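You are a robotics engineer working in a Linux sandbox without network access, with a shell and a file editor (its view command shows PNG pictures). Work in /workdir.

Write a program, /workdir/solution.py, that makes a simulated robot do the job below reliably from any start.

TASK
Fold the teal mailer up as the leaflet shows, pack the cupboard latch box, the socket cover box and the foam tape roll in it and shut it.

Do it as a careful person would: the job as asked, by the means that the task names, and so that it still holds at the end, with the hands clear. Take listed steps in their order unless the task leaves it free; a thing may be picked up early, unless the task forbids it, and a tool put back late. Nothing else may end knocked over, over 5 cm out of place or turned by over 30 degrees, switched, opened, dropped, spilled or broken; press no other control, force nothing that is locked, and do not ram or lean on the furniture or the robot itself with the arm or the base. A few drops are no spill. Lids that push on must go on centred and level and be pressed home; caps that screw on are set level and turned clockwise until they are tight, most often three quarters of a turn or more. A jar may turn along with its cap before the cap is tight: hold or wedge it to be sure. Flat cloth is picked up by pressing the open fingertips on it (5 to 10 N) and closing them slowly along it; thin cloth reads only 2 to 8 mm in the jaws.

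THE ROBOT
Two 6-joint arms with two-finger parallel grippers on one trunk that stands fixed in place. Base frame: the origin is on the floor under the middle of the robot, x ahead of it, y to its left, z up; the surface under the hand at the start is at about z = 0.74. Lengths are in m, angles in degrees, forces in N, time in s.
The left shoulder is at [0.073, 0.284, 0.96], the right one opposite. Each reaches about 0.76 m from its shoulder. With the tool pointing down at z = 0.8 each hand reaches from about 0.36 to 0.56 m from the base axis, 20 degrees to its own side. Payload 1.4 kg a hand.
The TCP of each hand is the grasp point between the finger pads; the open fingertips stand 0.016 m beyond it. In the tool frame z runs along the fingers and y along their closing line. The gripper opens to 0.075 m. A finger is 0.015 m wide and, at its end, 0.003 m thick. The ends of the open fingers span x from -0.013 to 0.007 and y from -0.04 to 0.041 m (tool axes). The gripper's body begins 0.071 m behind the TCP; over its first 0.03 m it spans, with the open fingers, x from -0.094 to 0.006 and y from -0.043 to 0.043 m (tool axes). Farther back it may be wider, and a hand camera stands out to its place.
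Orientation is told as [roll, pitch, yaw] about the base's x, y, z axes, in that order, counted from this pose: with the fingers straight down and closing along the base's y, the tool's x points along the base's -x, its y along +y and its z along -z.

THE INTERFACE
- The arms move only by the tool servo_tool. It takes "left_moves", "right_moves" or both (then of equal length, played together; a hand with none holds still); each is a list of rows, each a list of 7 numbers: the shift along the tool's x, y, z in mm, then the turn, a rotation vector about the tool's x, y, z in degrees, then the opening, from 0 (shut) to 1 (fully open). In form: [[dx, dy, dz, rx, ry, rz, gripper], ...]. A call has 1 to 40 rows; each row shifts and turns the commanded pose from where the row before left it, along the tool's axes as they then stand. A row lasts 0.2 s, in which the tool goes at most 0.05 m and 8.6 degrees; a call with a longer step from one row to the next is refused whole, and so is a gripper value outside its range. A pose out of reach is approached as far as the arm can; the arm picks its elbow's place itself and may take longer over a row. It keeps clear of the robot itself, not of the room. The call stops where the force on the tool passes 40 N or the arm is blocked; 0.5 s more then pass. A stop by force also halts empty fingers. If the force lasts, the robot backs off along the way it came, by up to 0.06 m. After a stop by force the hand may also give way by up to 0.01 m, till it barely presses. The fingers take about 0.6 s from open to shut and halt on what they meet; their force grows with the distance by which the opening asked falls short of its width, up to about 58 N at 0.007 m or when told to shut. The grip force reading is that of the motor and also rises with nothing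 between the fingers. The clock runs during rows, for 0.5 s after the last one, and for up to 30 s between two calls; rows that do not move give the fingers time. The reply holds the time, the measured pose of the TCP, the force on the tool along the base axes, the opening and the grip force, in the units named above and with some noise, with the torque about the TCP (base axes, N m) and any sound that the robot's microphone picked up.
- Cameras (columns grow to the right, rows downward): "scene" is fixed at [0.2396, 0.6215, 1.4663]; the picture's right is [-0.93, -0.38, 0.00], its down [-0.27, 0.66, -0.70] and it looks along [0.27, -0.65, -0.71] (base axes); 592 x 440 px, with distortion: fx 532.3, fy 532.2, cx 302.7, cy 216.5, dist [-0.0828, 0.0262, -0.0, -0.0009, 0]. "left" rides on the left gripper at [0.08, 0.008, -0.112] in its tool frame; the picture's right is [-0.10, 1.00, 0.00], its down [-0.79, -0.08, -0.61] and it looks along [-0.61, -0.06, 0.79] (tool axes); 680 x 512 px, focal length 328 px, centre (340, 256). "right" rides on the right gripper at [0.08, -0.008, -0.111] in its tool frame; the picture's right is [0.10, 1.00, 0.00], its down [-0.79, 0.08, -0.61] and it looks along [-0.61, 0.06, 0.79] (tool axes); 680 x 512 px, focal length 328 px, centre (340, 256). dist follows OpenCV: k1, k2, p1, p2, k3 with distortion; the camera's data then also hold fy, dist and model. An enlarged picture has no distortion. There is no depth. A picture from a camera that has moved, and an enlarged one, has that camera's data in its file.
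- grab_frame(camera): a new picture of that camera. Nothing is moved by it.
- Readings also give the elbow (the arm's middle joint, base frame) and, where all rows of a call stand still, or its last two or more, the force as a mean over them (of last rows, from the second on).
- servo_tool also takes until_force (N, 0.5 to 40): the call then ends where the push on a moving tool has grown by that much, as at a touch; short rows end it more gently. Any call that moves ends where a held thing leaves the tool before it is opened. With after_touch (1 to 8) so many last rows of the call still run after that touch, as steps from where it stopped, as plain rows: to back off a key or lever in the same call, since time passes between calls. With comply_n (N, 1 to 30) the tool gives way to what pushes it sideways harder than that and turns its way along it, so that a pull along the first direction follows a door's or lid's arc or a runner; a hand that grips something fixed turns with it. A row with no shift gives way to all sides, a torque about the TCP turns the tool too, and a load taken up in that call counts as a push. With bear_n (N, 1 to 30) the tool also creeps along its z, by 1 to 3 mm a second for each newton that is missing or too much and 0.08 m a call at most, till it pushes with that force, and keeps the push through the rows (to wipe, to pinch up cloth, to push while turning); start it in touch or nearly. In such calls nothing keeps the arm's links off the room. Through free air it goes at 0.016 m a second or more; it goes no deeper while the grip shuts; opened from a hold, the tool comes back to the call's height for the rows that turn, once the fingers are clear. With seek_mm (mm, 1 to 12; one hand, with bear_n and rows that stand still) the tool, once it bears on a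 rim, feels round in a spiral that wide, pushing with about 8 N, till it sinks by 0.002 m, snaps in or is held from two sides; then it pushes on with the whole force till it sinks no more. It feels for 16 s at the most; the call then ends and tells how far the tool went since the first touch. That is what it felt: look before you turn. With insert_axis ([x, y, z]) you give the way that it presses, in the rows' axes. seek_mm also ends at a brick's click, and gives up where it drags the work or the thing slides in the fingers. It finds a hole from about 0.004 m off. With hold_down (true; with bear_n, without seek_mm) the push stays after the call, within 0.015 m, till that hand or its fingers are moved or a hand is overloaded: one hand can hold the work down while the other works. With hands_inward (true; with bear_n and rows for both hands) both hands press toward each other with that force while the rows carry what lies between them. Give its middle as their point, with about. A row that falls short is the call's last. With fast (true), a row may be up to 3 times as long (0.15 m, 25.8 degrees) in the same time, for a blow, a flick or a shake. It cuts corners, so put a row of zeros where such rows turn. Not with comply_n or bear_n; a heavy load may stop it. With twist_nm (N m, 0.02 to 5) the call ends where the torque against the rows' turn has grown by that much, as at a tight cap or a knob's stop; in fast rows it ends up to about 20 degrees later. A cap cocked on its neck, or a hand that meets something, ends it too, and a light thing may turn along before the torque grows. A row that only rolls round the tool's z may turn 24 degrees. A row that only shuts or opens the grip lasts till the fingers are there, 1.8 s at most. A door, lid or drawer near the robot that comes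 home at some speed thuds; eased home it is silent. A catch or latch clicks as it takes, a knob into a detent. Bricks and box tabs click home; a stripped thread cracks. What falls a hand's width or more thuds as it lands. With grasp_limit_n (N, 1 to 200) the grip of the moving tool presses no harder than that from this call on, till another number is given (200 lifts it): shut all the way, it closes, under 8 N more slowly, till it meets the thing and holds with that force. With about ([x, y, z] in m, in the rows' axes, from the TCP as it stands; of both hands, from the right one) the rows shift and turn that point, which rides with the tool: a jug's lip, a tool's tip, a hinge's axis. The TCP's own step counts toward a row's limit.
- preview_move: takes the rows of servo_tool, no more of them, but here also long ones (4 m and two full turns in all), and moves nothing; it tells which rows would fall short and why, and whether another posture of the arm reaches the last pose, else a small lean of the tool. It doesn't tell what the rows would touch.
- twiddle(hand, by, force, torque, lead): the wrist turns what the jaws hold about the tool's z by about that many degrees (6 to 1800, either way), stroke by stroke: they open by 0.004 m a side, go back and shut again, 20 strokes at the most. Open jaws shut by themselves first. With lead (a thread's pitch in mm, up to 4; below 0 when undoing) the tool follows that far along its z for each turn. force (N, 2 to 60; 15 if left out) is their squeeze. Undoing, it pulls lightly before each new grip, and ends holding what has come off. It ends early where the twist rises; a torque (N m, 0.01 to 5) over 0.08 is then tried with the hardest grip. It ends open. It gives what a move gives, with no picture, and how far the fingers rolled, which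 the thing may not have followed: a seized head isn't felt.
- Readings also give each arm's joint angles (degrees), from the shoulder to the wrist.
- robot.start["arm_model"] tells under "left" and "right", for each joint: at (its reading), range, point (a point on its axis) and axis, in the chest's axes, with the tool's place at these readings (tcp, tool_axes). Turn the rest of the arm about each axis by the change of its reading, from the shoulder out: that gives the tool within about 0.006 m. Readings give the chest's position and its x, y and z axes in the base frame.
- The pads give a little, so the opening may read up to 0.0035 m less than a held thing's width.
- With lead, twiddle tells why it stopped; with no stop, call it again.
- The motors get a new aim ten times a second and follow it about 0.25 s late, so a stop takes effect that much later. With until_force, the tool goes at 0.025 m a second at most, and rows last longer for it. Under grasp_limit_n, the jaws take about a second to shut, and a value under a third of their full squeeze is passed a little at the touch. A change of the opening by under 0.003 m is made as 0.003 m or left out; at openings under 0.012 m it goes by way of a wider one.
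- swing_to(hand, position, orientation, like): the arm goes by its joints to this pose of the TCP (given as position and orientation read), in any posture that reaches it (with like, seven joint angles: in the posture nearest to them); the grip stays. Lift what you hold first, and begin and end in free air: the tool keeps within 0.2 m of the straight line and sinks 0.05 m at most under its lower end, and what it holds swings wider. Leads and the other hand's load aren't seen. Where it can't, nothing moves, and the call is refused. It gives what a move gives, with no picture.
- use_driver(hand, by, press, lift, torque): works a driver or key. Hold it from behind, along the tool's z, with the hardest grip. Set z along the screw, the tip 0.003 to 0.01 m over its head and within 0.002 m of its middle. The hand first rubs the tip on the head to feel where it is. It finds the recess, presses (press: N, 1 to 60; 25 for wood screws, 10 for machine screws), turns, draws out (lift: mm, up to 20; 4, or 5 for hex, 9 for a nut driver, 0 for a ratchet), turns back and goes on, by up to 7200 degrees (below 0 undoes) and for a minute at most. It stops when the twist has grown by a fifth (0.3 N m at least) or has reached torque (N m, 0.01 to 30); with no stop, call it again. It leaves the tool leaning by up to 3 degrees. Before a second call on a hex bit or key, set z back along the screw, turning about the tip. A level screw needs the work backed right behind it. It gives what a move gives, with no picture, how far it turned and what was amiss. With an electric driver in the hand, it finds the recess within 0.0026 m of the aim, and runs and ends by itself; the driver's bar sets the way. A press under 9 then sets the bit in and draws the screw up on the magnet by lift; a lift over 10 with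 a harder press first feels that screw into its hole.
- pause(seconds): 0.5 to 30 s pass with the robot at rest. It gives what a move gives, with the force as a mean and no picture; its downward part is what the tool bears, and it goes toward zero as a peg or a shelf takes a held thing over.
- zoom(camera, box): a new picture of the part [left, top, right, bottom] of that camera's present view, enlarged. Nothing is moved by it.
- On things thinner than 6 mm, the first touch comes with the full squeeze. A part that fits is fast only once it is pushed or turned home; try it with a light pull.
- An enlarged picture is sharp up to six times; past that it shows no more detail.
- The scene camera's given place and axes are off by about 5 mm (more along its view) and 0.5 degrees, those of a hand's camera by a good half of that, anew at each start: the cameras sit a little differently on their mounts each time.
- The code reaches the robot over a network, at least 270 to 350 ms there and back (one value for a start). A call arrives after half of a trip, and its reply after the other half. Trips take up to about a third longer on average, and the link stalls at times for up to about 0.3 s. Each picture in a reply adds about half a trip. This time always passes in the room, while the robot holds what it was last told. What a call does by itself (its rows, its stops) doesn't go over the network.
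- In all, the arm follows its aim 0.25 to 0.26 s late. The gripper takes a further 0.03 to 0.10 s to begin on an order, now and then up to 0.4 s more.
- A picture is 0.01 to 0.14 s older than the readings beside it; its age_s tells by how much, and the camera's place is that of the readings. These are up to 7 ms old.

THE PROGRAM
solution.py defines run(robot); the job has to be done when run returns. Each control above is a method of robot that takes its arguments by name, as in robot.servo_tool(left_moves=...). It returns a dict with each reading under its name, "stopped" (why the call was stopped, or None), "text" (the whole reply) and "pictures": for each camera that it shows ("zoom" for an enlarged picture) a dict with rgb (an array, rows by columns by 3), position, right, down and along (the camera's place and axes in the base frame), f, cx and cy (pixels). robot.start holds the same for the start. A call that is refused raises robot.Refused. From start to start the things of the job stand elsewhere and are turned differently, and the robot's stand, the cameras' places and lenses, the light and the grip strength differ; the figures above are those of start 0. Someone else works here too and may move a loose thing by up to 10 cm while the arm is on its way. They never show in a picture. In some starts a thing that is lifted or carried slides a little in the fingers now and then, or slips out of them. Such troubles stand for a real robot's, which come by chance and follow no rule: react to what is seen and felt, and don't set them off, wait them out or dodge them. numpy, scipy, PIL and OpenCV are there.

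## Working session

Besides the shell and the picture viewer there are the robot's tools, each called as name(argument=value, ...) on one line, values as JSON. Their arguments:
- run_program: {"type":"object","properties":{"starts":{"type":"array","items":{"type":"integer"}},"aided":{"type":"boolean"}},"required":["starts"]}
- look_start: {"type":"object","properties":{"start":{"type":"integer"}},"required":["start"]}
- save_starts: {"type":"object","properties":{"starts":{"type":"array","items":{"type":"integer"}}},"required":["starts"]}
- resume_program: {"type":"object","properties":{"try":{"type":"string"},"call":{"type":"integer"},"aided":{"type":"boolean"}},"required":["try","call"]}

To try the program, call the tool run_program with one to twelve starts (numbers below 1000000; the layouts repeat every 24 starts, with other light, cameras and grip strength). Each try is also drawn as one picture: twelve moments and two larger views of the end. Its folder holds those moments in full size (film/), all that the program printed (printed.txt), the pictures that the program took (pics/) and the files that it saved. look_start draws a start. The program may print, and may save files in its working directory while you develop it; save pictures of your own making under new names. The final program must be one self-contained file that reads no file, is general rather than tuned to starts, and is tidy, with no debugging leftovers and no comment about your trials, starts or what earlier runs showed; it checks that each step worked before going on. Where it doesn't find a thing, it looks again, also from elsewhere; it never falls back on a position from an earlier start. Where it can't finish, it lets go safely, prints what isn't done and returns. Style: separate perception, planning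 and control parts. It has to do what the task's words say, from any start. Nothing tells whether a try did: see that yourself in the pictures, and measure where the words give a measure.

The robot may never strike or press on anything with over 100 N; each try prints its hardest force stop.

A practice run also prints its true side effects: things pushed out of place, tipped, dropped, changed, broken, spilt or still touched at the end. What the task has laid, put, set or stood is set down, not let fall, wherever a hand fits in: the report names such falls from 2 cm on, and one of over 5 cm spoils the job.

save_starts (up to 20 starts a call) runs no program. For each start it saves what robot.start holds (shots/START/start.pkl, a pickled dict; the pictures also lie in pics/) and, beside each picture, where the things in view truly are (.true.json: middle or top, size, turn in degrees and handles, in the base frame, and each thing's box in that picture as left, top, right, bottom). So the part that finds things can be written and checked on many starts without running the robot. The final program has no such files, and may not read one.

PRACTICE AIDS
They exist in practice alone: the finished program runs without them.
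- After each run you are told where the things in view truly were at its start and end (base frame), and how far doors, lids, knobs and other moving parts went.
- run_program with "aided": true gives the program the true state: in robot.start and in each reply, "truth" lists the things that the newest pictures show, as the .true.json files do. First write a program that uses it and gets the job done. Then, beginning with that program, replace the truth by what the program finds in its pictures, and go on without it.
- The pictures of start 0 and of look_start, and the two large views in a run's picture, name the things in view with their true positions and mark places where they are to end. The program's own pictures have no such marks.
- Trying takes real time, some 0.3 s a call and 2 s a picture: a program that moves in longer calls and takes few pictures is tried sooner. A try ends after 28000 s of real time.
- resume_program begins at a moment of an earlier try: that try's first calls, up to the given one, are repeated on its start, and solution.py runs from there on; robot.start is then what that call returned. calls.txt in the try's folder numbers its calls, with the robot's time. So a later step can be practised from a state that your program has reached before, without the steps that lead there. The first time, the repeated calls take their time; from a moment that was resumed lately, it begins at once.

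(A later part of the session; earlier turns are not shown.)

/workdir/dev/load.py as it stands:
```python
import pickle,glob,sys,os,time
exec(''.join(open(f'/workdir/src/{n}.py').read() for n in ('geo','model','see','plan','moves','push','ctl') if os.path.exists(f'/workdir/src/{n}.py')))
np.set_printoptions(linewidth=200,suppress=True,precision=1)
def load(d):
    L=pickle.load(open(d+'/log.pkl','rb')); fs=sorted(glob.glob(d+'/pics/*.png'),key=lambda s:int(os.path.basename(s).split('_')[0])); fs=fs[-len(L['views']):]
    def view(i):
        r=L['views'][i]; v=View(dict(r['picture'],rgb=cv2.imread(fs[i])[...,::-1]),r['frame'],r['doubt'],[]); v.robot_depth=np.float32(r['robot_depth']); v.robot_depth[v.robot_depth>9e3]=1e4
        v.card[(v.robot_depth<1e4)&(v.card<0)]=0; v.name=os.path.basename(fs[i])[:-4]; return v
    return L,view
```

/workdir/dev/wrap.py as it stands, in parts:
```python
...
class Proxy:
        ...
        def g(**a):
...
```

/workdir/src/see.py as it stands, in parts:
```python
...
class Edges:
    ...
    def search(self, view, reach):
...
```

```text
truly, parts that move: teal mailer left front ear turns from 90 (shut) to 0 (open) degrees: -0 at the start, -0 to -0 on the way, -0 at the end; teal mailer left outer wall turns from 90 (shut) to 0 (open) degrees: -0 at the start, -0 to -0 on the way, -0 at the end; teal mailer left wall top turns from 90 (shut) to 0 (open) degrees: 0 at the start, 0 to 0 on the way, 0 at the end; teal mailer right back ear turns from 90 (shut) to 0 (open) degrees: 0 at the start, 0 to 0 on the way, 0 at the end; teal mailer left inner wall turns from 90 (shut) to 0 (open) degrees: 0 at the start, 0 to 0 on the way, 0 at the end; teal mailer right lid wing turns from 90 (shut) to 0 (open) degrees: 0 at the start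, 0 to 0 on the way, 0 at the end; teal mailer right inner wall turns from 90 (shut) to 0 (open) degrees: 0 at the start, 0 to 0 on the way, 0 at the end; teal mailer right wall top turns from 90 (shut) to 0 (open) degrees: 0 at the start, 0 to 0 on the way, 0 at the end
51 TROUBLE 45 the right arm would meet the robot or a joint's end
107 TROUBLE 91 the right arm would meet the robot or a joint's end
107 FAILED in 0

start 20: the program ran to its end; ended at 1592 s after 988 calls; force stops 11, the hardest at 40 N; side effects: none; picture: runs/067_start20/film.png
truly, at the start (base frame, m): teal mailer middle [0.362, -0.197, 0.741], turned -69.0 degrees; cupboard latch box middle [0.358, 0.239, 0.749], turned -91.0 degrees; teal mailer inside top [0.365, -0.196, 0.743], turned -69.0 degrees; socket cover box middle [0.318, -0.466, 0.748], turned -160.0 degrees; foam tape roll middle [0.447, -0.497, 0.748], turned -101.0 degrees; teal mailer left wall top middle [0.302, -0.038, 0.741], turned to 0.0 degrees (shut 90.0, open 0.0); teal mailer left inner wall middle [0.288, -0.002, 0.741], turned to 0.0 degrees (shut 90.0, open 0.0); teal mailer left outer wall middle [0.316, -0.076, 0.741], turned to -0.0 degrees (shut 90.0, open 0.0); teal mailer front wall middle [0.277, -0.229, 0.741], turned to -0.0 degrees (shut 90.0, open 0.0); teal mailer right front ear middle [0.319, -0.335, 0.741], turned to -0.0 degrees (shut 90.0, open 0.0); teal mailer left front ear middle [0.238, -0.122, 0.741], turned to -0.0 degrees (shut 90.0, open 0.0); teal mailer left back ear middle [0.405, -0.059, 0.741], turned to 0.0 degrees (shut 90.0, open 0.0); teal mailer right outer wall middle [0.408, -0.319, 0.741], turned to -0.0 degrees (shut 90.0, open 0.0); teal mailer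 right wall top middle [0.422, -0.356, 0.741], turned to 0.0 degrees (shut 90.0, open 0.0); teal mailer right inner wall middle [0.436, -0.393, 0.741], turned to 0.0 degrees (shut 90.0, open 0.0); teal mailer back wall middle [0.446, -0.165, 0.741], turned to -0.0 degrees (shut 90.0, open 0.0)
truly, at the end (base frame, m): teal mailer middle [0.407, -0.038, 0.741], turned -86.0 degrees; cupboard latch box middle [0.391, 0.443, 0.749], turned -180.0 degrees; teal mailer inside top [0.411, -0.038, 0.743], turned -86.0 degrees; socket cover box middle [0.318, -0.466, 0.748], turned -160.0 degrees; foam tape roll middle [0.447, -0.497, 0.748], turned -101.0 degrees; teal mailer front wall middle [0.349, -0.042, 0.777], turned to 83.3 degrees (shut 90.0, open 0.0); teal mailer lid middle [0.475, -0.033, 0.866], turned to 5.2 degrees (shut 90.0, open 0.0); teal mailer left front ear middle [0.367, 0.045, 0.779], turned to 98.8 degrees (shut 90.0, open 0.0); teal mailer left inner wall middle [0.399, 0.078, 0.83], turned to 77.2 degrees (shut 90.0, open 0.0); teal mailer tuck flap middle [0.48, -0.033, 0.951], turned to -0.3 degrees (shut 90.0, open 0.0); teal mailer right front ear middle [0.38, -0.129, 0.779], turned to 92.2 degrees (shut 90.0, open 0.0); teal mailer back wall middle [0.467, -0.034, 0.778], turned to 81.7 degrees (shut 90.0, open 0.0); teal mailer left lid wing middle [0.468, 0.075, 0.865], turned to -1.1 degrees (shut 90.0, open 0.0); teal mailer left back ear middle [0.437, 0.052, 0.78], turned to 95.0 degrees (shut 90.0, open 0.0); teal mailer right lid wing middle [0.482, -0.142, 0.865], turned to 0.0 degrees (shut 90.0, open 0.0); teal mailer right back ear middle [0.449, -0.123, 0.78], turned to 96.2 degrees (shut 90.0, open 0.0)
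truly, parts that move: teal mailer left wall top turns from 90 (shut) to 0 (open) degrees: 0 at the start, -24.5 to 75 on the way, 5.8 at the end; teal mailer left inner wall turns from 90 (shut) to 0 (open) degrees: 0 at the start, -0.2 to 134.4 on the way, 77.2 at the end; teal mailer left outer wall turns from 90 (shut) to 0 (open) degrees: -0 at the start, -0 to 91.4 on the way, 51.8 at the end; teal mailer front wall turns from 90 (shut) to 0 (open) degrees: -0 at the start, -0 to 143.1 on the way, 83.3 at the end; teal mailer right front ear turns from 90 (shut) to 0 (open) degrees: -0 at the start, -13.7 to 160.9 on the way, 92.2 at the end; teal mailer left front ear turns from 90 (shut) to 0 (open) degrees: -0 at the start, -13.7 to 167.3 on the way, 98.8 at the end; teal mailer left back ear turns from 90 (shut) to 0 (open) degrees: 0 at the start, -11.5 to 163.7 on the way, 95 at the end; teal mailer right outer wall turns from 90 (shut) to 0 (open) degrees: -0 at the start, -0 to 1 on the way, 0.1 at the end
ed one
825 TROUBLE 498 a move was stopped: stopped in row 11 (right hand): the force on the tool passed its limit at 40 N (the readings are from after the stop); the commanded pose is now the measured one
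828 TROUBLE 500 a move was stopped: stopped in row 1 (left hand): the held thing left the tool; the commanded pose is now the measured one
892 TROUBLE 540 a move was stopped: stopped in row 13 (right hand): the force on the tool passed its limit at 40 N (the readings are from after the stop); the commanded pose is now the measured one
976 TROUBLE 590 a move was stopped: stopped in row 17 (right hand): the force on the tool passed its limit at 40 N (the readings are from after the stop); the commanded pose is now the measured one
1046 TROUBLE 636 a move was stopped: stopped in row 17 (right hand): the force on the tool passed its limit at 40 N (the readings are from after the stop); the commanded pose is now the measured one
1062 TROUBLE 652 could not lock the left side wall
1114 TROUBLE 684 a move was stopped: stopped in row 16 (right hand): the force on the tool passed its limit at 40 N (the readings are from after the stop); the commanded pose is now the measured one
1197 TROUBLE 735 a move was stopped: stopped in row 16 (right hand): the force on the tool passed its limit at 40 N (the readings are from after the stop); the commanded pose is now the measured one
1265 TROUBLE 780 a move was stopped: stopped in row 16 (left hand): the force on the tool passed its limit at 40 N (the readings are from after the stop); the commanded pose is now the measured one
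1335 TROUBLE 825 a move was stopped: stopped in row 17 (right hand): the force on the tool passed its limit at 40 N (the readings are from after the stop); the commanded pose is now the measured one
1404 TROUBLE 870 a move was stopped: stopped in row 16 (left hand): the force on the tool passed its limit at 40 N (the readings are from after the stop); the commanded pose is now the measured one
1450 TROUBLE 895 the mailer is not to be made out
1499 TROUBLE 924 a move was stopped: stopped in row 16 (right hand): the force on the tool passed its limit at 40 N (the readings are from after the stop); the commanded pose is now the measured one
1567 TROUBLE 969 a move was stopped: stopped in row 16 (right hand): the force on the tool passed its limit at 40 N (the readings are from after the stop); the commanded pose is now the measured one
1591 TROUBLE 988 could not lock the left side wall
1591 FAILED in 9
```

```bash
cd /workdir; for s in 17; do echo == $s; awk '/== 9/,0' runs/067_start$s/log.txt | head -48 | cut -c1-190; done; cat dev/p.py dev/c.py
```

```text
== 17
751 == 9 roll the left side wall
778 look#40 n507 l1 0.2s [402.   4.  -1.] back=84 front=86
791 look#41 n515 l2 0.4s [402.   3.   0.] LO=-0 LI=10 ERR LI=8 LT=-8
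791   fallback
803   grip left 2.4
813 look#42 n528 l2 0.1s [405.   3.  -0.] LO=38
828   lag 534 l at [27. 91. 27.] short by [3. 8. 4.]
828   peek v117 n534 w=18.2/7 P=0 tip=[24. 84. 23.] LO=90.2 LT=71.3 LI=101.9 LFE=90.1 LBE=90.1 front=85.6 back=84.2
832   peek v118 n538 w=22.0/22 P=0 tip=[26. 81. 24.] LO=89.2 LT=71.2 LI=96.7 LFE=89.4 LBE=89.4 front=85.6 back=84.2
837   lag 542 l at [27. 92. 47.] short by [ 3.  3. 16.]
837   peek v119 n542 w=8.8/6 P=0 tip=[24. 89. 31.] LO=90.0 LT=69.1 LI=110.9 LFE=89.5 LBE=89.5 front=85.5 back=84.1
841   lag 546 l at [27. 89. 15.] short by [ -7.   2. -10.]
841   peek v120 n546 w=12.3/12 P=0 tip=[34. 87. 25.] LO=89.8 LT=69.5 LI=107.1 LFE=89.5 LBE=89.5 front=85.5 back=84.1
843   ~ 548 stopped in row 1 (left hand): the held thing left the tool; the commanded pose is now the measured one
843 TROUBLE 548 a move was stopped: stopped in row 1 (left hand): the held thing left the tool; the commanded pose is now the measured one
853   anchor 556 l True [0.9 0.2] -> [0.5 0.2] False
859   anchor 561 r True [4.  2.8] -> [0.5 0.6] False
859 look#43 n564 l3 0.8s [405.   1.   0.] LO=90 LT=70 LI=108 ERR LT=-6 LFE=9 LBE=9
859   fallback
864 look#44 n567 r1 0.0s [408.   1.  -0.] 
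874 look#45 n574 l1 0.1s [406.   2.  -0.] 
876   lag 576 l at [-15.  88.  82.] short by [-6. -1. -8.]
884 look#46 n582 l2 0.5s [407.   3.   0.] LO=51 LT=49 LI=64
895   ~ 588 stopped in row 11 (right hand): the force on the tool passed its limit at 40 N (the readings are from after the stop); the commanded pose is now the measured one
895 TROUBLE 588 a move was stopped: stopped in row 11 (right hand): the force on the tool passed its limit at 40 N (the readings are from after the stop); the commanded pose is now the measu
897   ~ 590 stopped in row 1 (left hand): the force on the tool passed its limit at 40 N (the readings are from after the stop); the commanded pose is now the measured one
897 TROUBLE 590 a move was stopped: stopped in row 1 (left hand): the force on the tool passed its limit at 40 N (the readings are from after the stop); the commanded pose is now the measure
899   ~ 592 stopped in row 3 (left hand): the held thing left the tool; the commanded pose is now the measured one
899 TROUBLE 592 a move was stopped: stopped in row 3 (left hand): the held thing left the tool; the commanded pose is now the measured one
905   anchor 597 r True [1.5 0.5] -> [1.6 0.5] False
905 look#47 n600 l3 1.8s [417. -47.  -1.] LO=56 LT=3 LI=72 ERR LI=-18 LT=18
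905   fallback
917   anchor 603 l True [2.5 0.7] -> [2.3 0.6] False
917 look#48 n605 l2 0.1s [418. -49.  -1.]  ERR LT=-4 LO=6
924   grip left 2.4
930 look#49 n615 l2 0.1s [405.  -2.  -0.]  ERR LT=-4 LO=7
930   fallback
940 look#50 n620 r1 0.0s [406.  -1.  -0.] 
960   ~ 630 stopped in row 18 (right hand): the force on the tool passed its limit at 40 N (the readings are from after the stop); the commanded pose is now the measured one
960 TROUBLE 630 a move was stopped: stopped in row 18 (right hand): the force on the tool passed its limit at 40 N (the readings are from after the stop); the commanded pose is now the measu
961   lag 632 l at [-2. 67. 63.] short by [-15.  10. -14.]
969   anchor 638 l True [1.8 1.9] -> [1.6 0.4] False
972   lag 640 r at [-47. -51. 104.] short by [7. 3. 6.]
976   anchor 643 r True [2.8 3.5] -> [1.1 0.5] False
976 look#51 n646 l3 2.0s [403. -45.   1.] LO=51 LT=6 LI=73 ERR LT=22 LI=-21
976   fallback
984 look#52 n650 l2 0.1s [405. -46.   1.] 
992   grip left 2.4
"""python3 dev/p.py RUN CKRUN hand a b : real tip and palm in the true mailer frame"""
import sys,io; exec(open('/workdir/dev/load.py').read()); exec(open('/workdir/src/job.py').read())
class Ld(pickle.Unpickler):
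    def persistent_load(s,k): return None if k=='ROBOT' else globals().get(k) or type(k,(),{})
d=f'/workdir/runs/{sys.argv[1]}'; L=pickle.load(open(d+'/log.pkl','rb')); h=sys.argv[3]
job=Ld(io.BytesIO(pickle.load(open(f'/workdir/runs/{sys.argv[2]}/ck_2.pkl','rb'))['job'])).load(); arm=job.rig[h]
for n,c in L['calls'].items():
    if int(sys.argv[4])<=n<=int(sys.argv[5]):
        lk=[l for l in L['looks'] if L['views'][l['last']-1]['n']<n]; M=Mailer(lk[-1]['estimate']); arm.update(c['reply']); T=inverse(M.place)@arm.tool; A=inverse(M.place)@c['arms'][h]['aim']
        print(n,'tip',apply(T,FINGERTIPS),'aim',apply(A,FINGERTIPS),'palm',apply(T,PALM_EDGE),'turn',rotation_vector(T[:3,:3]@A[:3,:3].T),'w',round(arm.width,1),'F',np.round(c['reply'][h+'_wrist_force']),'G',c['reply'][h+'_grip_force'])
"""python3 dev/c.py RUN a b : calls with forces and command-read gaps"""
import sys; exec(open('/workdir/dev/load.py').read())
L=pickle.load(open(glob.glob(f'/workdir/runs/{sys.argv[1]}')[0]+'/log.pkl','rb'))
for n,c in L['calls'].items():
    if int(sys.argv[2])<=n<=int(sys.argv[3]):
        r=c['reply']; a=c['args']; s=f"{n} t{r['time']:.0f} "+' '.join(f"{k[0]}{len(v)}" if k.endswith('moves') else f'{k}={v}' for k,v in a.items())
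        for h in HANDS:
            m=c['arms'][h]; R=pose(Rotation.from_euler('xyz',r[h+'_orientation'],degrees=True).as_matrix()@FINGERS_DOWN,1000*np.array(r[h+'_position'])+m['shift'])
            s+=f" | {h[0]} F{np.array(r[h+'_wrist_force']).round()}={np.linalg.norm(r[h+'_wrist_force']):.0f} P{np.linalg.norm(m['push']):.0f} d{(m['command'][:3,3]-R[:3,3]).round()} {gap(m['command'],R)[1]:.0f}° w{1000*r[h+'_width']:.0f}"
        print(s.replace('.',' ').replace('   ',' ').replace('  ',' '),*(['TEXT',r['text']] if len(sys.argv)>4 else []))
```

```bash
cd /workdir; cat > /tmp/side.py <<'EOF'
import sys,re,glob
for d in sorted(glob.glob(f'runs/{sys.argv[1]}_start*'),key=lambda s:int(s.split('start')[1])):
    L=open(d+'/log.txt').read().split('\n'); on=False
    for l in L:
        if '== 9' in l or '== 10' in l: on=True; print(f"\ns{d.split('start')[1]} {'L' if '== 9' in l else 'R'}:",end=' '); first=True; continue
        if '== 11' in l: on=False
        if not on: continue
        m=re.search(r'peek v\d+ n(\d+) w=(\S+) P=(\d+) tip=\[.*?\] (.*)',l)
        if m:
            v=dict(x.split('=') for x in m[4].split()); g=lambda k:next((v[x] for x in v if x[1:]==k),'?')
            if first: print(f"n{m[1]} f{v.get('front')} b{v.get('back')}",end=' '); first=False
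            print(f"[{m[2]} P{m[3]} T{g('T')} I{g('I')}]",end=' ')
        elif 'click' in l: print('CLICK'*l.count('click'),end=' ')
        elif 'TROUBLE' in l: print('TROUBLE',l.split('TROUBLE')[1][:5],l[40:100]); on=False
EOF
python3 /tmp/side.py 067
```

```text
s0 L: n477 f86.1 b83.6 [16.7/7 P0 T71.0 I103.2] [21.1/21 P0 T69.3 I109.6] [8.9/6 P0 T66.7 I113.2] [12.3/12 P0 T69.4 I107.8] [11.2/11 P26 T69.0 I109.1] [8.7/3 P26 T70.6 I109.5] CLICKCLICK 
s0 R: TROUBLE  553  ped in row 15 (left hand): the force on the tool passed its 

s1 L: n460 f84.7 b84.3 [19.1/7 P0 T81.1 I87.2] [23.5/23 P0 T76.8 I88.4] TROUBLE  468  ped in row 6 (left hand): the held thing left the tool; the 

s2 L: n466 f85.6 b82.0 [8.9/7 P0 T68.7 I111.3] [12.2/12 P0 T69.4 I107.7] [11.5/11 P26 T69.5 I109.3] [8.9/3 P26 T71.6 I108.5] CLICKCLICK 
s2 R: n534 f88.3 b87.8 [17.4/7 P0 T71.6 I101.4] [21.1/21 P0 T77.8 I101.5] [9.6/6 P0 T79.4 I100.9] CLICKCLICK 
s4 L: n509 f86.4 b85.6 [18.4/7 P0 T77.8 I91.8] [22.5/22 P0 T80.9 I85.5] [8.6/6 P0 T69.3 I110.7] [11.9/12 P0 T69.5 I108.4] [11.9/11 P26 T69.8 I108.1] [8.6/3 P26 T70.5 I109.6] CLICKCLICK 
s4 R: n585 f88.3 b88.2 [13.0/7 P0 T70.0 I110.1] [12.1/12 P0 T69.3 I109.4] [11.5/11 P26 T69.4 I109.3] [8.6/3 P26 T71.8 I108.4] CLICKCLICK 
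s6 L: n571 f84.4 b84.6 [9.3/7 P0 T69.6 I110.4] [11.8/12 P0 T69.3 I109.6] [11.8/11 P26 T69.4 I109.4] [9.0/3 P26 T73.7 I106.5] CLICKCLICK 
s6 R: TROUBLE  634  pped in row 19 (left hand): the force on the tool passed its

s9 L: TROUBLE  436  t arm's reach

s10 L: TROUBLE  452  ped in row 1 (right hand): the force on the tool passed its 

s10 R: n557 f88.3 b88.1 [19.5/7 P0 T73.2 I99.0] [23.2/24 P0 T69.2 I109.6] [9.5/6 P0 T69.2 I110.9] [12.0/12 P0 T69.3 I109.5] [12.0/11 P26 T69.4 I109.4] [9.0/3 P26 T77.8 I102.4] CLICKCLICK 
s12 L: n575 f86.9 b83.3 [13.0/7 P0 T69.3 I109.2] [11.8/12 P0 T69.3 I109.6] [11.8/11 P26 T69.4 I109.4] [8.8/3 P26 T70.3 I109.7] [11.8/12 P26 T69.6 I109.2] [11.8/12 P0 T69.1 I109.5] [8.6/3 P0 T70.2 I109.9] [8.6/3 P18 T70.3 I109.8] [11.8/12 P28 T69.4 I109.5] [8.8/7 P28 T72.2 I107.9] CLICKCLICK 
s12 R: n667 f88.5 b88.2 [13.1/7 P0 T70.4 I109.7] [12.0/12 P0 T69.3 I109.5] [12.2/11 P26 T69.4 I109.3] [8.6/3 P26 T72.0 I108.2] CLICKCLICK 
s17 L: n534 f85.6 b84.2 [18.2/7 P0 T71.3 I101.9] [22.0/22 P0 T71.2 I96.7] [8.8/6 P0 T69.1 I110.9] [12.3/12 P0 T69.5 I107.1] TROUBLE  548  ped in row 1 (left hand): the held thing left the tool; the 

s20 L: n437 f85.1 b83.5 [17.1/7 P0 T71.9 I100.8] [21.3/21 P0 T69.2 I109.7] [8.7/6 P0 T67.5 I112.4] [12.5/12 P0 T68.8 I107.5] TROUBLE  451  ped in row 1 (left hand): the held thing left the tool; the 

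s22 L: n462 f85.5 b84.0 [8.7/7 P0 T69.6 I110.5] [11.7/12 P0 T69.2 I109.7] [11.7/11 P26 T69.3 I109.7] [8.7/3 P26 T72.0 I108.1] CLICKCLICK 
s22 R: n531 f88.4 b88.1 [20.7/7 P0 T77.3 I92.0] [24.6/25 P0 T76.4 I89.1] [9.3/6 P0 T72.7 I107.4] [12.3/12 P0 T68.7 I107.9] TROUBLE  545  ped in row 1 (right hand): the held thing left the tool; the
```

```bash
cd /workdir; awk '/== 10/,0' runs/067_start0/log.txt | head -32 | cut -c1-150; python3 dev/c.py 067_start0 545 553; python3 dev/c.py 067_start6 628 634;  python3 dev/c.py 067_start10 446 452; python3 dev/c.py 067_start17 584 588;  python3 dev/c.py 067_start17 626 630
```

```text
781 == 10 roll the right side wall
790 look#39 n516 l1 0.0s [407.   5.   3.] 
796   lag 520 l at [ 7. 38.  2.] short by [  7. -10.   5.]
799 look#40 n523 r1 0.0s [407.   4.   2.] 
808   lag 527 r at [   0. -201.   64.] short by [ -1. -12.   0.]
818 look#41 n534 r3 1.6s [408.   6.   1.] RO=0 RI=3 ERR RI=17 RT=-15
818   fallback
820   lag 536 l at [ 5. 37.  2.] short by [  7. -10.   1.]
830   grip right 2.7
836   lag 543 r at [ -12. -103.  134.] short by [-2. 32. -0.]
840 look#42 n547 r2 0.2s [407.   6.   1.] RO=24 ERR y=-4
849   lag 551 r at [  -0. -122.   73.] short by [-8. 24.  7.]
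853   ~ 553 stopped in row 15 (left hand): the force on the tool passed its limit at 40 N (the readings are from after the stop); the commanded pose i
853 TROUBLE 553 a move was stopped: stopped in row 15 (left hand): the force on the tool passed its limit at 40 N (the readings are from after the sto
864   anchor 561 r True [4.2 1.9] -> [2.4 0.4] False
871   anchor 566 l True [8.5 2.4] -> [1.4 0.5] False
871   preview 570 left hand would fall short: row 12 (row 12: joint 4 at its end (1 is at the shoulder); short by 0.021 m and 4.0 degrees; another pos
871 TROUBLE 570 the left arm would meet the robot or a joint's end
871 look#43 n570 l3 2.2s [407.   6.   1.] RO=88 RT=8 RI=1 ERR RI=94 RT=76 y=-62 yaw=5
871   fallback
881 look#44 n573 l1 0.1s [411.  71.  -4.] 
887   grip left 2.7
894 look#45 n583 l2 0.1s [405.   0.   0.] 
899 look#46 n586 l1 0.1s [407.   2.   0.] 
906   lag 590 l at [ 7. 38.  2.] short by [ 7. -7.  1.]
920   peek v130 n596 w=6.1/7 P=0 tip=[ 24. -92.  23.] RO=24.9 RT=6.8 RFE=91.6 RBE=90.4 front=88.6 back=87.7
924   peek v131 n600 w=12.2/12 P=0 tip=[ 26. -89.  18.] RO=24.9 RT=6.8 RFE=91.6 RBE=90.4 front=88.6 back=87.4
930   lag 604 r at [ 27. -89.  15.] short by [5. 5. 6.]
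930   peek v132 n604 w=11.2/11 P=26 tip=[ 21. -94.  10.] RO=24.9 RT=6.8 RFE=91.0 RBE=90.4 front=91.1 back=87.2
933   peek v133 n608 w=3.4/3 P=26 tip=[ 22. -97.   9.] RO=24.9 RT=6.8 RFE=89.4 RBE=86.1 front=91.1 back=86.9
936   peek v134 n612 w=12.5/12 P=26 tip=[ 23. -93.  10.] RO=23.0 RT=6.8 RFE=84.5 RBE=86.0 front=91.1 back=86.9
941   peek v135 n616 w=12.5/12 P=0 tip=[ 28. -91.  15.] RO=23.0 RT=6.8 RFE=84.9 RBE=86.1 front=91.0 back=87.0
545 t840 r11 | l F[-1 0 23 ]=23 P20 d[-76 46 -56 ] 18° w0 | r F[-0 1 -2 ]=2 P0 d[ 1 -2 3 ] 1° w30
549 t844 r9 | l F[-1 -0 22 ]=22 P20 d[-76 46 -56 ] 18° w0 | r F[-5 4 2 ]=6 P0 d[ 1 -1 -0 ] 0° w0
551 t849 r19 | l F[-0 0 23 ]=23 P20 d[-77 43 -56 ] 18° w0 | r F[ -0 -13 0 ]=13 P2 d[-9 29 10 ] 6° w60
553 t853 r32 | l F[-1 0 0 ]=1 P20 d[-85 10 -60 ] 19° w0 | r F[ 2 0 -1 ]=2 P0 d[ 19 51 -22 ] 29° w70
628 t1028 r11 | l F[-0 -1 21 ]=21 P20 d[-74 49 -56 ] 18° w0 | r F[-1 1 -2 ]=2 P0 d[0 0 2 ] 1° w30
632 t1033 r9 | l F[ 0 -0 22 ]=22 P20 d[-74 49 -56 ] 18° w0 | r F[-4 3 3 ]=6 P0 d[-1 1 -1 ] 0° w0
634 t1038 r19 | l F[ 1 -0 -1 ]=2 P20 d[-85 55 -66 ] 21° w0 | r F[-3 1 -1 ]=3 P2 d[-1 33 11 ] 3° w60
447 t746 r2 | l F[-2 -2 1 ]=3 P0 d[ 1 -1 -1 ] 0° w0 | r F[-3 -2 20 ]=21 P20 d[-79 -56 -61 ] 20° w0
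449 t749 l12 | l F[ 3 6 -4 ]=8 P0 d[ 1 -3 1 ] 0° w44 | r F[-1 -1 22 ]=22 P20 d[-77 -56 -60 ] 19° w0
451 t754 l19 | l F[ 2 1 -3 ]=4 P0 d[ 0 -3 2 ] 0° w12 | r F[-1 -1 22 ]=22 P20 d[-77 -56 -60 ] 19° w0
452 t756 l1 grasp_limit_n=25 | l F[-2 3 3 ]=4 P0 d[ 0 -8 6 ] 2° w2 | r F[2 1 1 ]=2 P20 d[-85 -63 -69 ] 22° w0
584 t888 l11 | l F[ 1 -3 -5 ]=6 P0 d[1 1 1 ] 0° w75 | r F[-1 -1 22 ]=22 P20 d[-75 -57 -60 ] 20° w0
586 t892 l12 | l F[ 0 2 -3 ]=4 P2 d[-1 -7 5 ] 2° w75 | r F[-1 -1 22 ]=22 P20 d[-75 -57 -60 ] 20° w0
588 t895 l21 | l F[0 0 3 ]=3 P0 d[ 22 24 -36 ] 23° w50 | r F[-3 -3 2 ]=4 P20 d[-84 -61 -65 ] 23° w0
626 t952 l19 | l F[1 0 2 ]=2 P0 d[-1 0 -1 ] 0° w74 | r F[-1 -1 22 ]=22 P20 d[-74 -56 -59 ] 19° w0
628 t955 l12 | l F[ 0 3 -3 ]=4 P2 d[-1 -8 6 ] 2° w74 | r F[-1 -2 22 ]=22 P20 d[-74 -57 -60 ] 19° w0
630 t960 l29 | l F[0 1 4 ]=4 P0 d[ 27 17 -37 ] 25° w51 | r F[-2 -0 2 ]=2 P20 d[-88 -61 -68 ] 23° w0
```

```bash
cd /workdir; cat dev/m.py | head -20; python3 - <<'EOF'
import pickle,numpy as np
for s,rng in((0,range(36,43)),(6,range(42,50))):
    L=pickle.load(open(f'runs/067_start{s}/log.pkl','rb'))
    for i in rng:
        l=L['looks'][i]; T=l['truth']; E=dict(zip(['x','y','yaw','front','back','lid','flap']+[f'{s} {p}' for s in('left','right') for p in('front ear','back ear','outer','top','inner','wing')],l['estimate']))
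        print(s,i,l['step'],L['views'][l['first']]['n'],'v',l['first'],l['last'],{k.replace('right ','R'):(round(T.get(k,np.nan),1),round(float(E[k]),1)) for k in('front','back','right front ear','right back ear','right outer','right top','right inner')})
EOF
awk '/== 10/,0' runs/067_start6/log.txt | head -16 | cut -c1-150
```

```text
"""montage: python3 dev/m.py RUN cols scale name..."""
import sys,glob,os
from PIL import Image,ImageDraw
run=sys.argv[1]
run=sorted(glob.glob('runs/*'),key=lambda s:int(os.path.basename(s).split('_')[0]))[-1] if run=='-' else glob.glob(f'runs/{run}*')[0]
cols=int(sys.argv[2]); sc=float(sys.argv[3])
fs=[]
for n in sys.argv[4:]:
    if ':' in n:
        a,b=n.split(':'); al=sorted(glob.glob(f'{run}/pics/*.png'),key=lambda s:int(os.path.basename(s).split('_')[0])); fs+=al[int(a) if a else None:int(b) if b else None]
    elif n.isdigit(): fs+=sorted(glob.glob(f'{run}/pics/{int(n):03d}_*.png'))
    else: fs+=sorted(glob.glob(f'{run}/{n}'))
ims=[Image.open(f).convert('RGB') for f in fs]
w=int(max(i.width for i in ims)*sc); h=int(max(i.height for i in ims)*sc)
out=Image.new('RGB',(w*cols,h*((len(ims)+cols-1)//cols)))
for k,(f,i) in enumerate(zip(fs,ims)):
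    i=i.resize((int(i.width*sc),int(i.height*sc)),Image.LANCZOS).point(lambda v:int(255*(v/255)**0.75)); ImageDraw.Draw(i).text((3,3),os.path.basename(f)[:-4],fill='yellow'); out.paste(i,(w*(k%cols),h*(k//cols)))
out.save('dev/a.png'); print(run,len(fs))
0 36 9 457 v 104 106 {'front': (86.4, 86.0), 'back': (83.6, 83.0), 'Rfront ear': (97.3, 99.1), 'Rback ear': (95.5, 94.3), 'Router': (0.1, -0.2), 'Rtop': (0.0, 0.1), 'Rinner': (nan, 0.2)}
0 37 9 470 v 106 108 {'front': (86.4, 87.4), 'back': (83.3, 81.4), 'Rfront ear': (97.2, 98.7), 'Rback ear': (95.4, 94.3), 'Router': (0.4, -0.2), 'Rtop': (-0.0, 0.1), 'Rinner': (nan, 0.2)}
0 38 9 507 v 114 116 {'front': (88.0, 88.2), 'back': (86.7, 84.7), 'Rfront ear': (97.1, 98.7), 'Rback ear': (95.3, 94.3), 'Router': (0.5, -0.2), 'Rtop': (nan, 0.1), 'Rinner': (nan, 0.2)}
0 39 10 516 v 116 117 {'front': (88.0, 88.5), 'back': (87.6, 87.1), 'Rfront ear': (97.1, 96.2), 'Rback ear': (nan, 96.8), 'Router': (nan, -0.2), 'Rtop': (nan, 0.1), 'Rinner': (nan, 0.1)}
0 40 10 523 v 117 118 {'front': (88.1, 87.5), 'back': (87.7, 87.5), 'Rfront ear': (97.1, 98.2), 'Rback ear': (nan, 96.5), 'Router': (nan, 0.1), 'Rtop': (-0.0, 0.1), 'Rinner': (-0.1, 0.2)}
0 41 10 530 v 118 121 {'front': (88.1, 88.8), 'back': (87.9, 86.7), 'Rfront ear': (97.1, 98.9), 'Rback ear': (95.3, 94.7), 'Router': (nan, 0.0), 'Rtop': (15.4, 0.1), 'Rinner': (2.8, 20.1)}
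0 42 10 546 v 121 123 {'front': (88.2, 88.1), 'back': (88.0, 87.1), 'Rfront ear': (97.1, 98.0), 'Rback ear': (nan, 95.1), 'Router': (nan, 23.6), 'Rtop': (nan, 15.4), 'Rinner': (3.7, 4.2)}
6 42 9 535 v 122 123 {'front': (84.5, 83.6), 'back': (84.7, 84.4), 'Rfront ear': (97.6, 98.0), 'Rback ear': (93.5, 93.4), 'Router': (0.1, -0.5), 'Rtop': (-0.1, -0.1), 'Rinner': (nan, -0.1)}
6 43 9 543 v 123 125 {'front': (84.5, 84.0), 'back': (65.4, 65.1), 'Rfront ear': (97.6, 97.8), 'Rback ear': (93.4, 94.8), 'Router': (0.1, -0.5), 'Rtop': (-0.1, -0.1), 'Rinner': (nan, -0.1)}
6 44 9 564 v 125 127 {'front': (84.4, 83.9), 'back': (84.8, 83.9), 'Rfront ear': (97.5, 97.7), 'Rback ear': (93.4, 93.4), 'Router': (0.1, -0.4), 'Rtop': (-0.1, -0.1), 'Rinner': (nan, -0.1)}
6 45 9 593 v 131 133 {'front': (88.0, 88.2), 'back': (87.3, 86.2), 'Rfront ear': (97.5, 98.6), 'Rback ear': (93.4, 93.6), 'Router': (0.1, -0.4), 'Rtop': (nan, -0.1), 'Rinner': (nan, -0.1)}
6 46 10 602 v 133 134 {'front': (88.0, 89.8), 'back': (87.5, 85.5), 'Rfront ear': (97.5, 97.3), 'Rback ear': (nan, 96.0), 'Router': (nan, -0.1), 'Rtop': (nan, 0.0), 'Rinner': (nan, 0.0)}
6 47 10 609 v 134 135 {'front': (88.0, 88.3), 'back': (87.7, 86.0), 'Rfront ear': (97.5, 97.6), 'Rback ear': (93.4, 93.3), 'Router': (nan, 0.1), 'Rtop': (-0.1, 0.1), 'Rinner': (-0.1, 0.1)}
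6 48 10 616 v 135 137 {'front': (88.1, 88.6), 'back': (88.0, 86.7), 'Rfront ear': (97.5, 98.4), 'Rback ear': (93.3, 93.7), 'Router': (nan, -0.7), 'Rtop': (5.9, 0.1), 'Rinner': (10.0, 17.6)}
6 49 10 629 v 137 139 {'front': (88.1, 88.2), 'back': (88.0, 86.6), 'Rfront ear': (97.4, 97.9), 'Rback ear': (93.3, 93.1), 'Router': (nan, 23.7), 'Rtop': (nan, 6.0), 'Rinner': (12.5, 14.3)}
974 == 10 roll the right side wall
982 look#46 n602 l1 0.0s [407.   8.   0.] 
990   lag 606 l at [ 7. 38.  2.] short by [ 9. -7.  6.]
992 look#47 n609 r1 0.0s [405.   4.  -0.] 
1005 look#48 n617 r2 0.8s [406.   5.  -1.] RO=-1 RI=10 ERR RI=8 RT=-6
1005   fallback
1009   lag 619 l at [ 8. 41.  2.] short by [ 8. -6.  3.]
1018   grip right 2.6
1025   lag 626 r at [ -12. -103.  134.] short by [-2. 33.  0.]
1028 look#49 n630 r2 0.3s [407.   7.  -2.] RO=24
1038   ~ 634 stopped in row 19 (left hand): the force on the tool passed its limit at 40 N (the readings are from after the stop); the commanded pose 
1038 TROUBLE 634 a move was stopped: stopped in row 19 (left hand): the force on the tool passed its limit at 40 N (the readings are from after the st
1047   anchor 642 r True [2.2 1.6] -> [1.6 0.3] False
1049   lag 644 l at [-47.  51. 104.] short by [ 6. -6.  5.]
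1053   anchor 647 l True [5.1 2.9] -> [1.  0.8] False
1068 look#50 n656 l5 8.5s [411.  32.  -6.] RO=29 RT=7 RI=1
```

```bash
cd /workdir; python3 - <<'EOF'
import pickle,numpy as np,glob
for s in (0,1,2,4,6,9,10,12,17,20,22):
    L=pickle.load(open(f'runs/067_start{s}/log.pkl','rb')); out=[]; last=None
    for i,l in enumerate(L['looks']):
        T=l['truth']
        if l['step']>=5 and 'lid' in T and l['step']<=10 and (last is None or abs(T['lid']-last)>1.5): out.append(f"st{l['step']}#{i}:{T['lid']:.0f}({l['estimate'][5]:.0f})"); last=T['lid']
    print(s,' '.join(out[:9]))
EOF
for s in 0 6 4; do awk '/== 5/,/== 7/' runs/067_start$s/log.txt | grep -v anchor | cut -c1-130 | tail -n +6; done
```

```text
0 st5#15:0(0) st5#16:7(8) st5#17:11(10) st6#18:13(11) st9#35:10(12)
1 st5#10:0(0) st5#14:8(8) st5#15:10(11) st9#39:7(8) st9#43:5(5) st9#59:3(4)
2 st5#11:0(0) st5#14:7(7) st5#15:9(9) st6#16:11(9) st9#32:8(11)
4 st5#16:0(0) st5#19:7(8) st5#20:4(3) st6#21:7(5) st6#22:5(6) st9#37:3(6)
6 st5#16:0(0) st5#19:7(7) st5#20:11(11) st6#22:12(11) st9#40:10(13) st10#56:16(15) st10#58:13(14) st10#60:9(13) st10#61:13(9)
9 st5#11:0(1) st5#14:6(7) st5#15:8(7) st6#16:10(8)
10 st5#10:0(0) st5#13:7(8) st6#15:11(7) st9#31:8(11)
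12 st5#31:-0(0) st5#32:8(8) st6#34:10(9) st9#50:8(11)
17 st5#16:0(1) st5#20:6(7) st6#22:9(7) st9#40:6(10) st9#60:4(5)
20 st5#13:0(1) st5#14:8(9) st6#16:10(7) st9#34:7(10) st9#41:9(9) st9#45:6(7) st9#63:5(5)
22 st5#9:0(0) st5#12:9(9) st6#14:11(10) st9#30:8(11)
358 look#15 n262 l1 0.1s [401. -31.  92.] 
372 look#16 n270 l2 0.5s [403. -31.  93.] back=-0 lid=7
386   peek v67 n275 w=0.0/0 P=1 tip=[ 35.  11. 224.] back=74.8 lid=27.8 flap=3.6
390   peek v68 n278 w=0.0/0 P=0 tip=[215.  12.  72.] back=35.0 lid=12.9 flap=1.4
415 look#17 n291 l3 2.3s [406. -31.  92.] back=56 lid=11 flap=-1
418 CK 6 292
418 == 6 set both walls upright
454 look#18 n310 l3 0.7s [408. -52.  92.] back=84 front=78
479 look#19 n322 r3 0.8s [407. -32.  93.] back=84 front=86 ERR LFE=6
485 CK 7 327
485 == 7 turn the mailer to the front
444 look#18 n303 r1 0.1s [403.  30. -92.] 
459 look#19 n311 r2 0.5s [404.  30. -92.] back=-0 lid=7
473   peek v77 n316 w=0.0/0 P=1 tip=[ 36. -12. 225.] back=75.5 lid=26.5 flap=4.0
478   peek v78 n319 w=0.0/0 P=0 tip=[215. -11.  71.] back=35.7 lid=12.6 flap=1.4
503 look#20 n332 r3 2.9s [408.  33. -92.] back=56 lid=11 flap=-1
507 CK 6 333
507 == 6 set both walls upright
530   lag 345 r at [ -1. -10.  19.] short by [-26.  10.  18.]
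544 look#21 n351 r3 1.2s [417.  65. -90.] back=60 front=76
562   lag 361 r at [ -1. -10.  19.] short by [-9.  1. -4.]
575 look#22 n367 r3 0.8s [418.  81. -90.] back=85 front=76
585 look#23 n374 l3 1.0s [417.  82. -90.] 
594   grip left 2.6
601 look#24 n384 l2 0.2s [407.  31. -93.] 
633 look#25 n400 l3 1.1s [406.   6. -93.] back=84 front=84
640 CK 7 405
640 == 7 turn the mailer to the front
459 look#18 n297 r1 0.0s [404.  32. -92.] 
482 look#19 n308 r3 1.6s [405.  34. -92.] back=-0 lid=7
500   peek v78 n313 w=0.0/0 P=1 tip=[ 35. -14. 223.] back=76.9 lid=26.3 flap=3.7
505   peek v79 n316 w=0.0/0 P=0 tip=[215. -12.  67.] back=36.2 lid=12.1 flap=1.4
530 look#20 n329 r3 2.1s [409.  32. -92.] back=58 lid=4 flap=-1
533 CK 6 330
533 == 6 set both walls upright
570 look#21 n348 r3 0.8s [409.  51. -93.] back=86 front=76 ERR RBE=7 LBE=6
570   fallback
582   lag 354 l at [  1. -10.  19.] short by [ 9.  1. -6.]
596 look#22 n360 l3 0.8s [407.  36. -93.] back=83 front=86 ERR front=5 LFE=6 y=5
603 CK 7 365
603 == 7 turn the mailer to the front
```

```bash
cd /workdir; for s in 4 10; do echo s$s; awk '/== 11/,0' runs/067_start$s/log.txt | grep -v "anchor\|fallback" | head -24 | cut -c1-150; done;  awk '/== 9/,0' runs/067_start9/log.txt | head -6 | cut -c1-150; tail -4 runs/067_start14/log.txt | cut -c1-260
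```

```text
s4
1008 == 11 pack the things
1013 sight v136 cupboa True [362. 529.] 39 err [-5.  5.] 1 z 0.749
1016 sight v137 cupboa True [305. 532.] 106 err [-31.  -2.] 40 z 0.75
1020   lag 617 l at [-96. 527.  76.] short by [ -6. -10.  -6.]
1021 sight v138 cupboa True [320. 471.] 127 err [ 24. -39.] -3 z 0.757
1024 sight v139 cupboa False [320. 471.] 127 err [ 26. -18.] -24 z 0.749
1057 sight v145 cupboa False [ 380. -440.] 100
1084 sight v151 cupboa False [280. 428.] 160 err [-15. -60.] 10 z 0.749
1105 TROUBLE 673 the cupboard latch box cannot be located
1137 TROUBLE 689 the mailer is not to be made out
1137 look#46 n689 l6 6.3s [409.   7.   1.]  ERR x=66 y=-489 yaw=-128
1146 TROUBLE 691 a pose is out of the right arm's reach
1152 TROUBLE 697 the mailer is not to be made out
1152 look#47 n697 l4 2.9s [343. 496. 129.] 
1171 TROUBLE 708 the mailer is not to be made out
1171 look#48 n708 l5 6.6s [343. 496. 129.] 
1184   grip left 2.5
1196 look#49 n720 l2 0.1s [406.  -4.  -1.] 
1202 sight v174 cupboa False [ 384. -444.] 100 err [  89. -931.] -49 z 0.749
1232 sight v180 cupboa True [291. 490.] 149 err [-4.  4.] 0 z 0.749
1239 sight v181 cupboa True [289. 490.] 150 err [-6.  3.] 1 z 0.749
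1242 sight v182 cupboa True [289. 490.] 150 err [-6.  3.] 0 z 0.749
1246   grip left 47.5
1265 look#50 n760 l3 1.4s [403.  -2.  -1.] 
s10
962 == 11 pack the things
967 sight v123 cupboa True [352. 481.] 70 err [-38.  -4.] 70 z 0.749
971 sight v124 cupboa False [352. 481.] 70 err [8. 9.] 24 z 0.749
1001 sight v130 cupboa False [ 372. -440.] 90 err [  28. -912.] 44 z 0.749
1033 sight v136 cupboa True [318. 457.] 172 err [-26. -15.] -54 z 0.749
1039 sight v137 cupboa True [332. 468.] -138 err [-11.  -5.] -4 z 0.749
1043 sight v138 cupboa True [337. 479.] -130 err [-6.  6.] 4 z 0.749
1045 sight v139 cupboa True [339. 478.] -134 err [-4.  5.] 0 z 0.749
1048   lag 643 l at [-70. 483.   6.] short by [ -1.  -3. -12.]
1053   grip left 0.0
1053 TROUBLE 644 the cupboard latch box is not in the fingers
1091 TROUBLE 665 the mailer is not to be made out
1091 look#42 n665 l6 7.5s [406.  -5.  -0.]  ERR x=-50 y=-532 yaw=-36
1096 sight v146 cupboa False [456. 527.] 126 err [99. 76.] 78 z 0.749
1128 look#43 n689 l4 3.0s [453. 532.  36.]  ERR y=6
1135   ~ 693 the left forearm leant on something, up to 8 N
1135   lag 693 l at [-54.  28.  43.] short by [-33.   4. -31.]
1138   ~ 694 the left forearm leant on something, up to 10 N
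1138   grip left 13.5
1147   ~ 696 the left forearm leant on something, up to 12 N
1148   ~ 697 the left forearm leant on something, up to 6 N
1148   lag 697 l at [-54.  28.  43.] short by [-27.   7. -26.]
1150   ~ 698 the left forearm leant on something, up to 7 N
1152   ~ 700 the left forearm leant on something, up to 6 N
726 == 9 roll the left side wall
726 TROUBLE 436 a pose is out of the left arm's reach
740 look#32 n449 l3 0.1s [405.   1.  -0.] 
745 look#33 n452 r1 0.0s [409.   2.  -0.] 
752   lag 456 r at [  7. -38.   2.] short by [9. 1. 4.]
752 TROUBLE 456 a pose is out of the left arm's reach
51 TROUBLE 45 the right arm would meet the robot or a joint's end
107   preview 91 right hand would fall short: row 5, 6, 7 (row 5: the arm would meet the robot's body; short by 0.004 m and 2.0 degrees; no clear posture reaches the l
107 TROUBLE 91 the right arm would meet the robot or a joint's end
107 FAILED in 0 
```

```bash
cd /workdir; awk '/look#50/,0' runs/067_start4/log.txt | grep -v "anchor\|fallback" | cut -c1-140; awk '/== 8/,/== 9/' runs/067_start9/log.txt | grep look | tail -3 | cut -c1-150
```

```text
1265 look#50 n760 l3 1.4s [403.  -2.  -1.] 
1274   ~ 764 the left forearm leant on something, up to 4 N
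1281 sight v186 cupboa True [410.  -9.] 93 err [ 4. -4.] 2 z 0.752
1285 sight v187 socket True [ 501. -491.] 32 err [-3. -3.] 1 z 0.748
1288 sight v188 socket True [ 500. -492.] 31 err [-4. -4.] 0 z 0.748
1293   grip right 50.6
1306 look#51 n787 r2 0.2s [402.  -1.   3.] 
1313   ~ 791 the right forearm leant on something, up to 6 N
1319 sight v191 socket True [398.   2.] 94 err [-2.  3.] 2 z 0.769
1326 sight v192 foam t True [ 386. -486.] 0 err [-2. -0.] 0 z 0.748
1329 sight v193 foam t True [ 384. -484.] 0 err [-4.  2.] 0 z 0.748
1334   grip right 51.1
1342 look#52 n812 r2 0.1s [405.  -6.  -1.] 
1354 sight v196 foam t True [406.  -1.] 0 err [-1. -1.] 0 z 0.786
1356 CK 12 823
1356 == 12 fold the tuck flap
1366 look#53 n826 r1 0.1s [408.  -3.  -3.] 
1372   grip right 2.2
1375 look#54 n833 l2 0.1s [413.  -2.  -4.] 
1400 look#55 n861 l2 0.2s [412.   1.  -3.] flap=57
1403 CK 13 862
1403 == 13 fold the lid's wings
1420 look#56 n869 l3 2.0s [410.  -1.  -2.] 
1458 look#57 n883 l3 2.3s [411.  -2.  -3.] LW=98
1464 look#58 n886 l1 0.1s [411.  -2.  -3.] 
1470   grip left 2.2
1478 look#59 n899 r1 0.1s [409.  -3.  -4.] 
1499 look#60 n908 r2 0.4s [411.  -2.  -3.] RW=99
1502 CK 14 909
1502 == 14 shut the lid
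1515 look#61 n919 l1 0.1s [412.  -1.  -3.] 
1518   peek v213 n921 w=0.0/0 P=0 tip=[-13.  89.  86.] lid=3.4 flap=56.6 LW=98.4 RW=99.1 front=89.7 back=89.8
1528 look#62 n927 r1 0.0s [413.  -1.  -3.] 
1533   peek v215 n929 w=54.0/55 P=5 tip=[ 31.   9. 160.] lid=11.8 flap=114.3 LW=98.3 RW=99.1 front=89.7 back=89.4
1539   peek v216 n932 w=57.1/58 P=5 tip=[-14.  11.  93.] lid=63.6 flap=114.3 LW=98.3 RW=99.1 front=89.7 back=89.1
1572 look#63 n957 r3 2.1s [412.  -4.  -3.] lid=90 flap=90 LW=98 RW=99 ERR LW=-8 RW=-11
1587 CK 15 964
1587 DONE
698 look#29 n423 l2 0.4s [407.   4.  -0.] LFE=100 front=70 ERR y=5
703 look#30 n426 l1 0.0s [406.   3.  -0.]  ERR y=4
723 look#31 n435 l2 0.6s [408.   4.  -0.] LBE=93 back=62 ERR y=5
```

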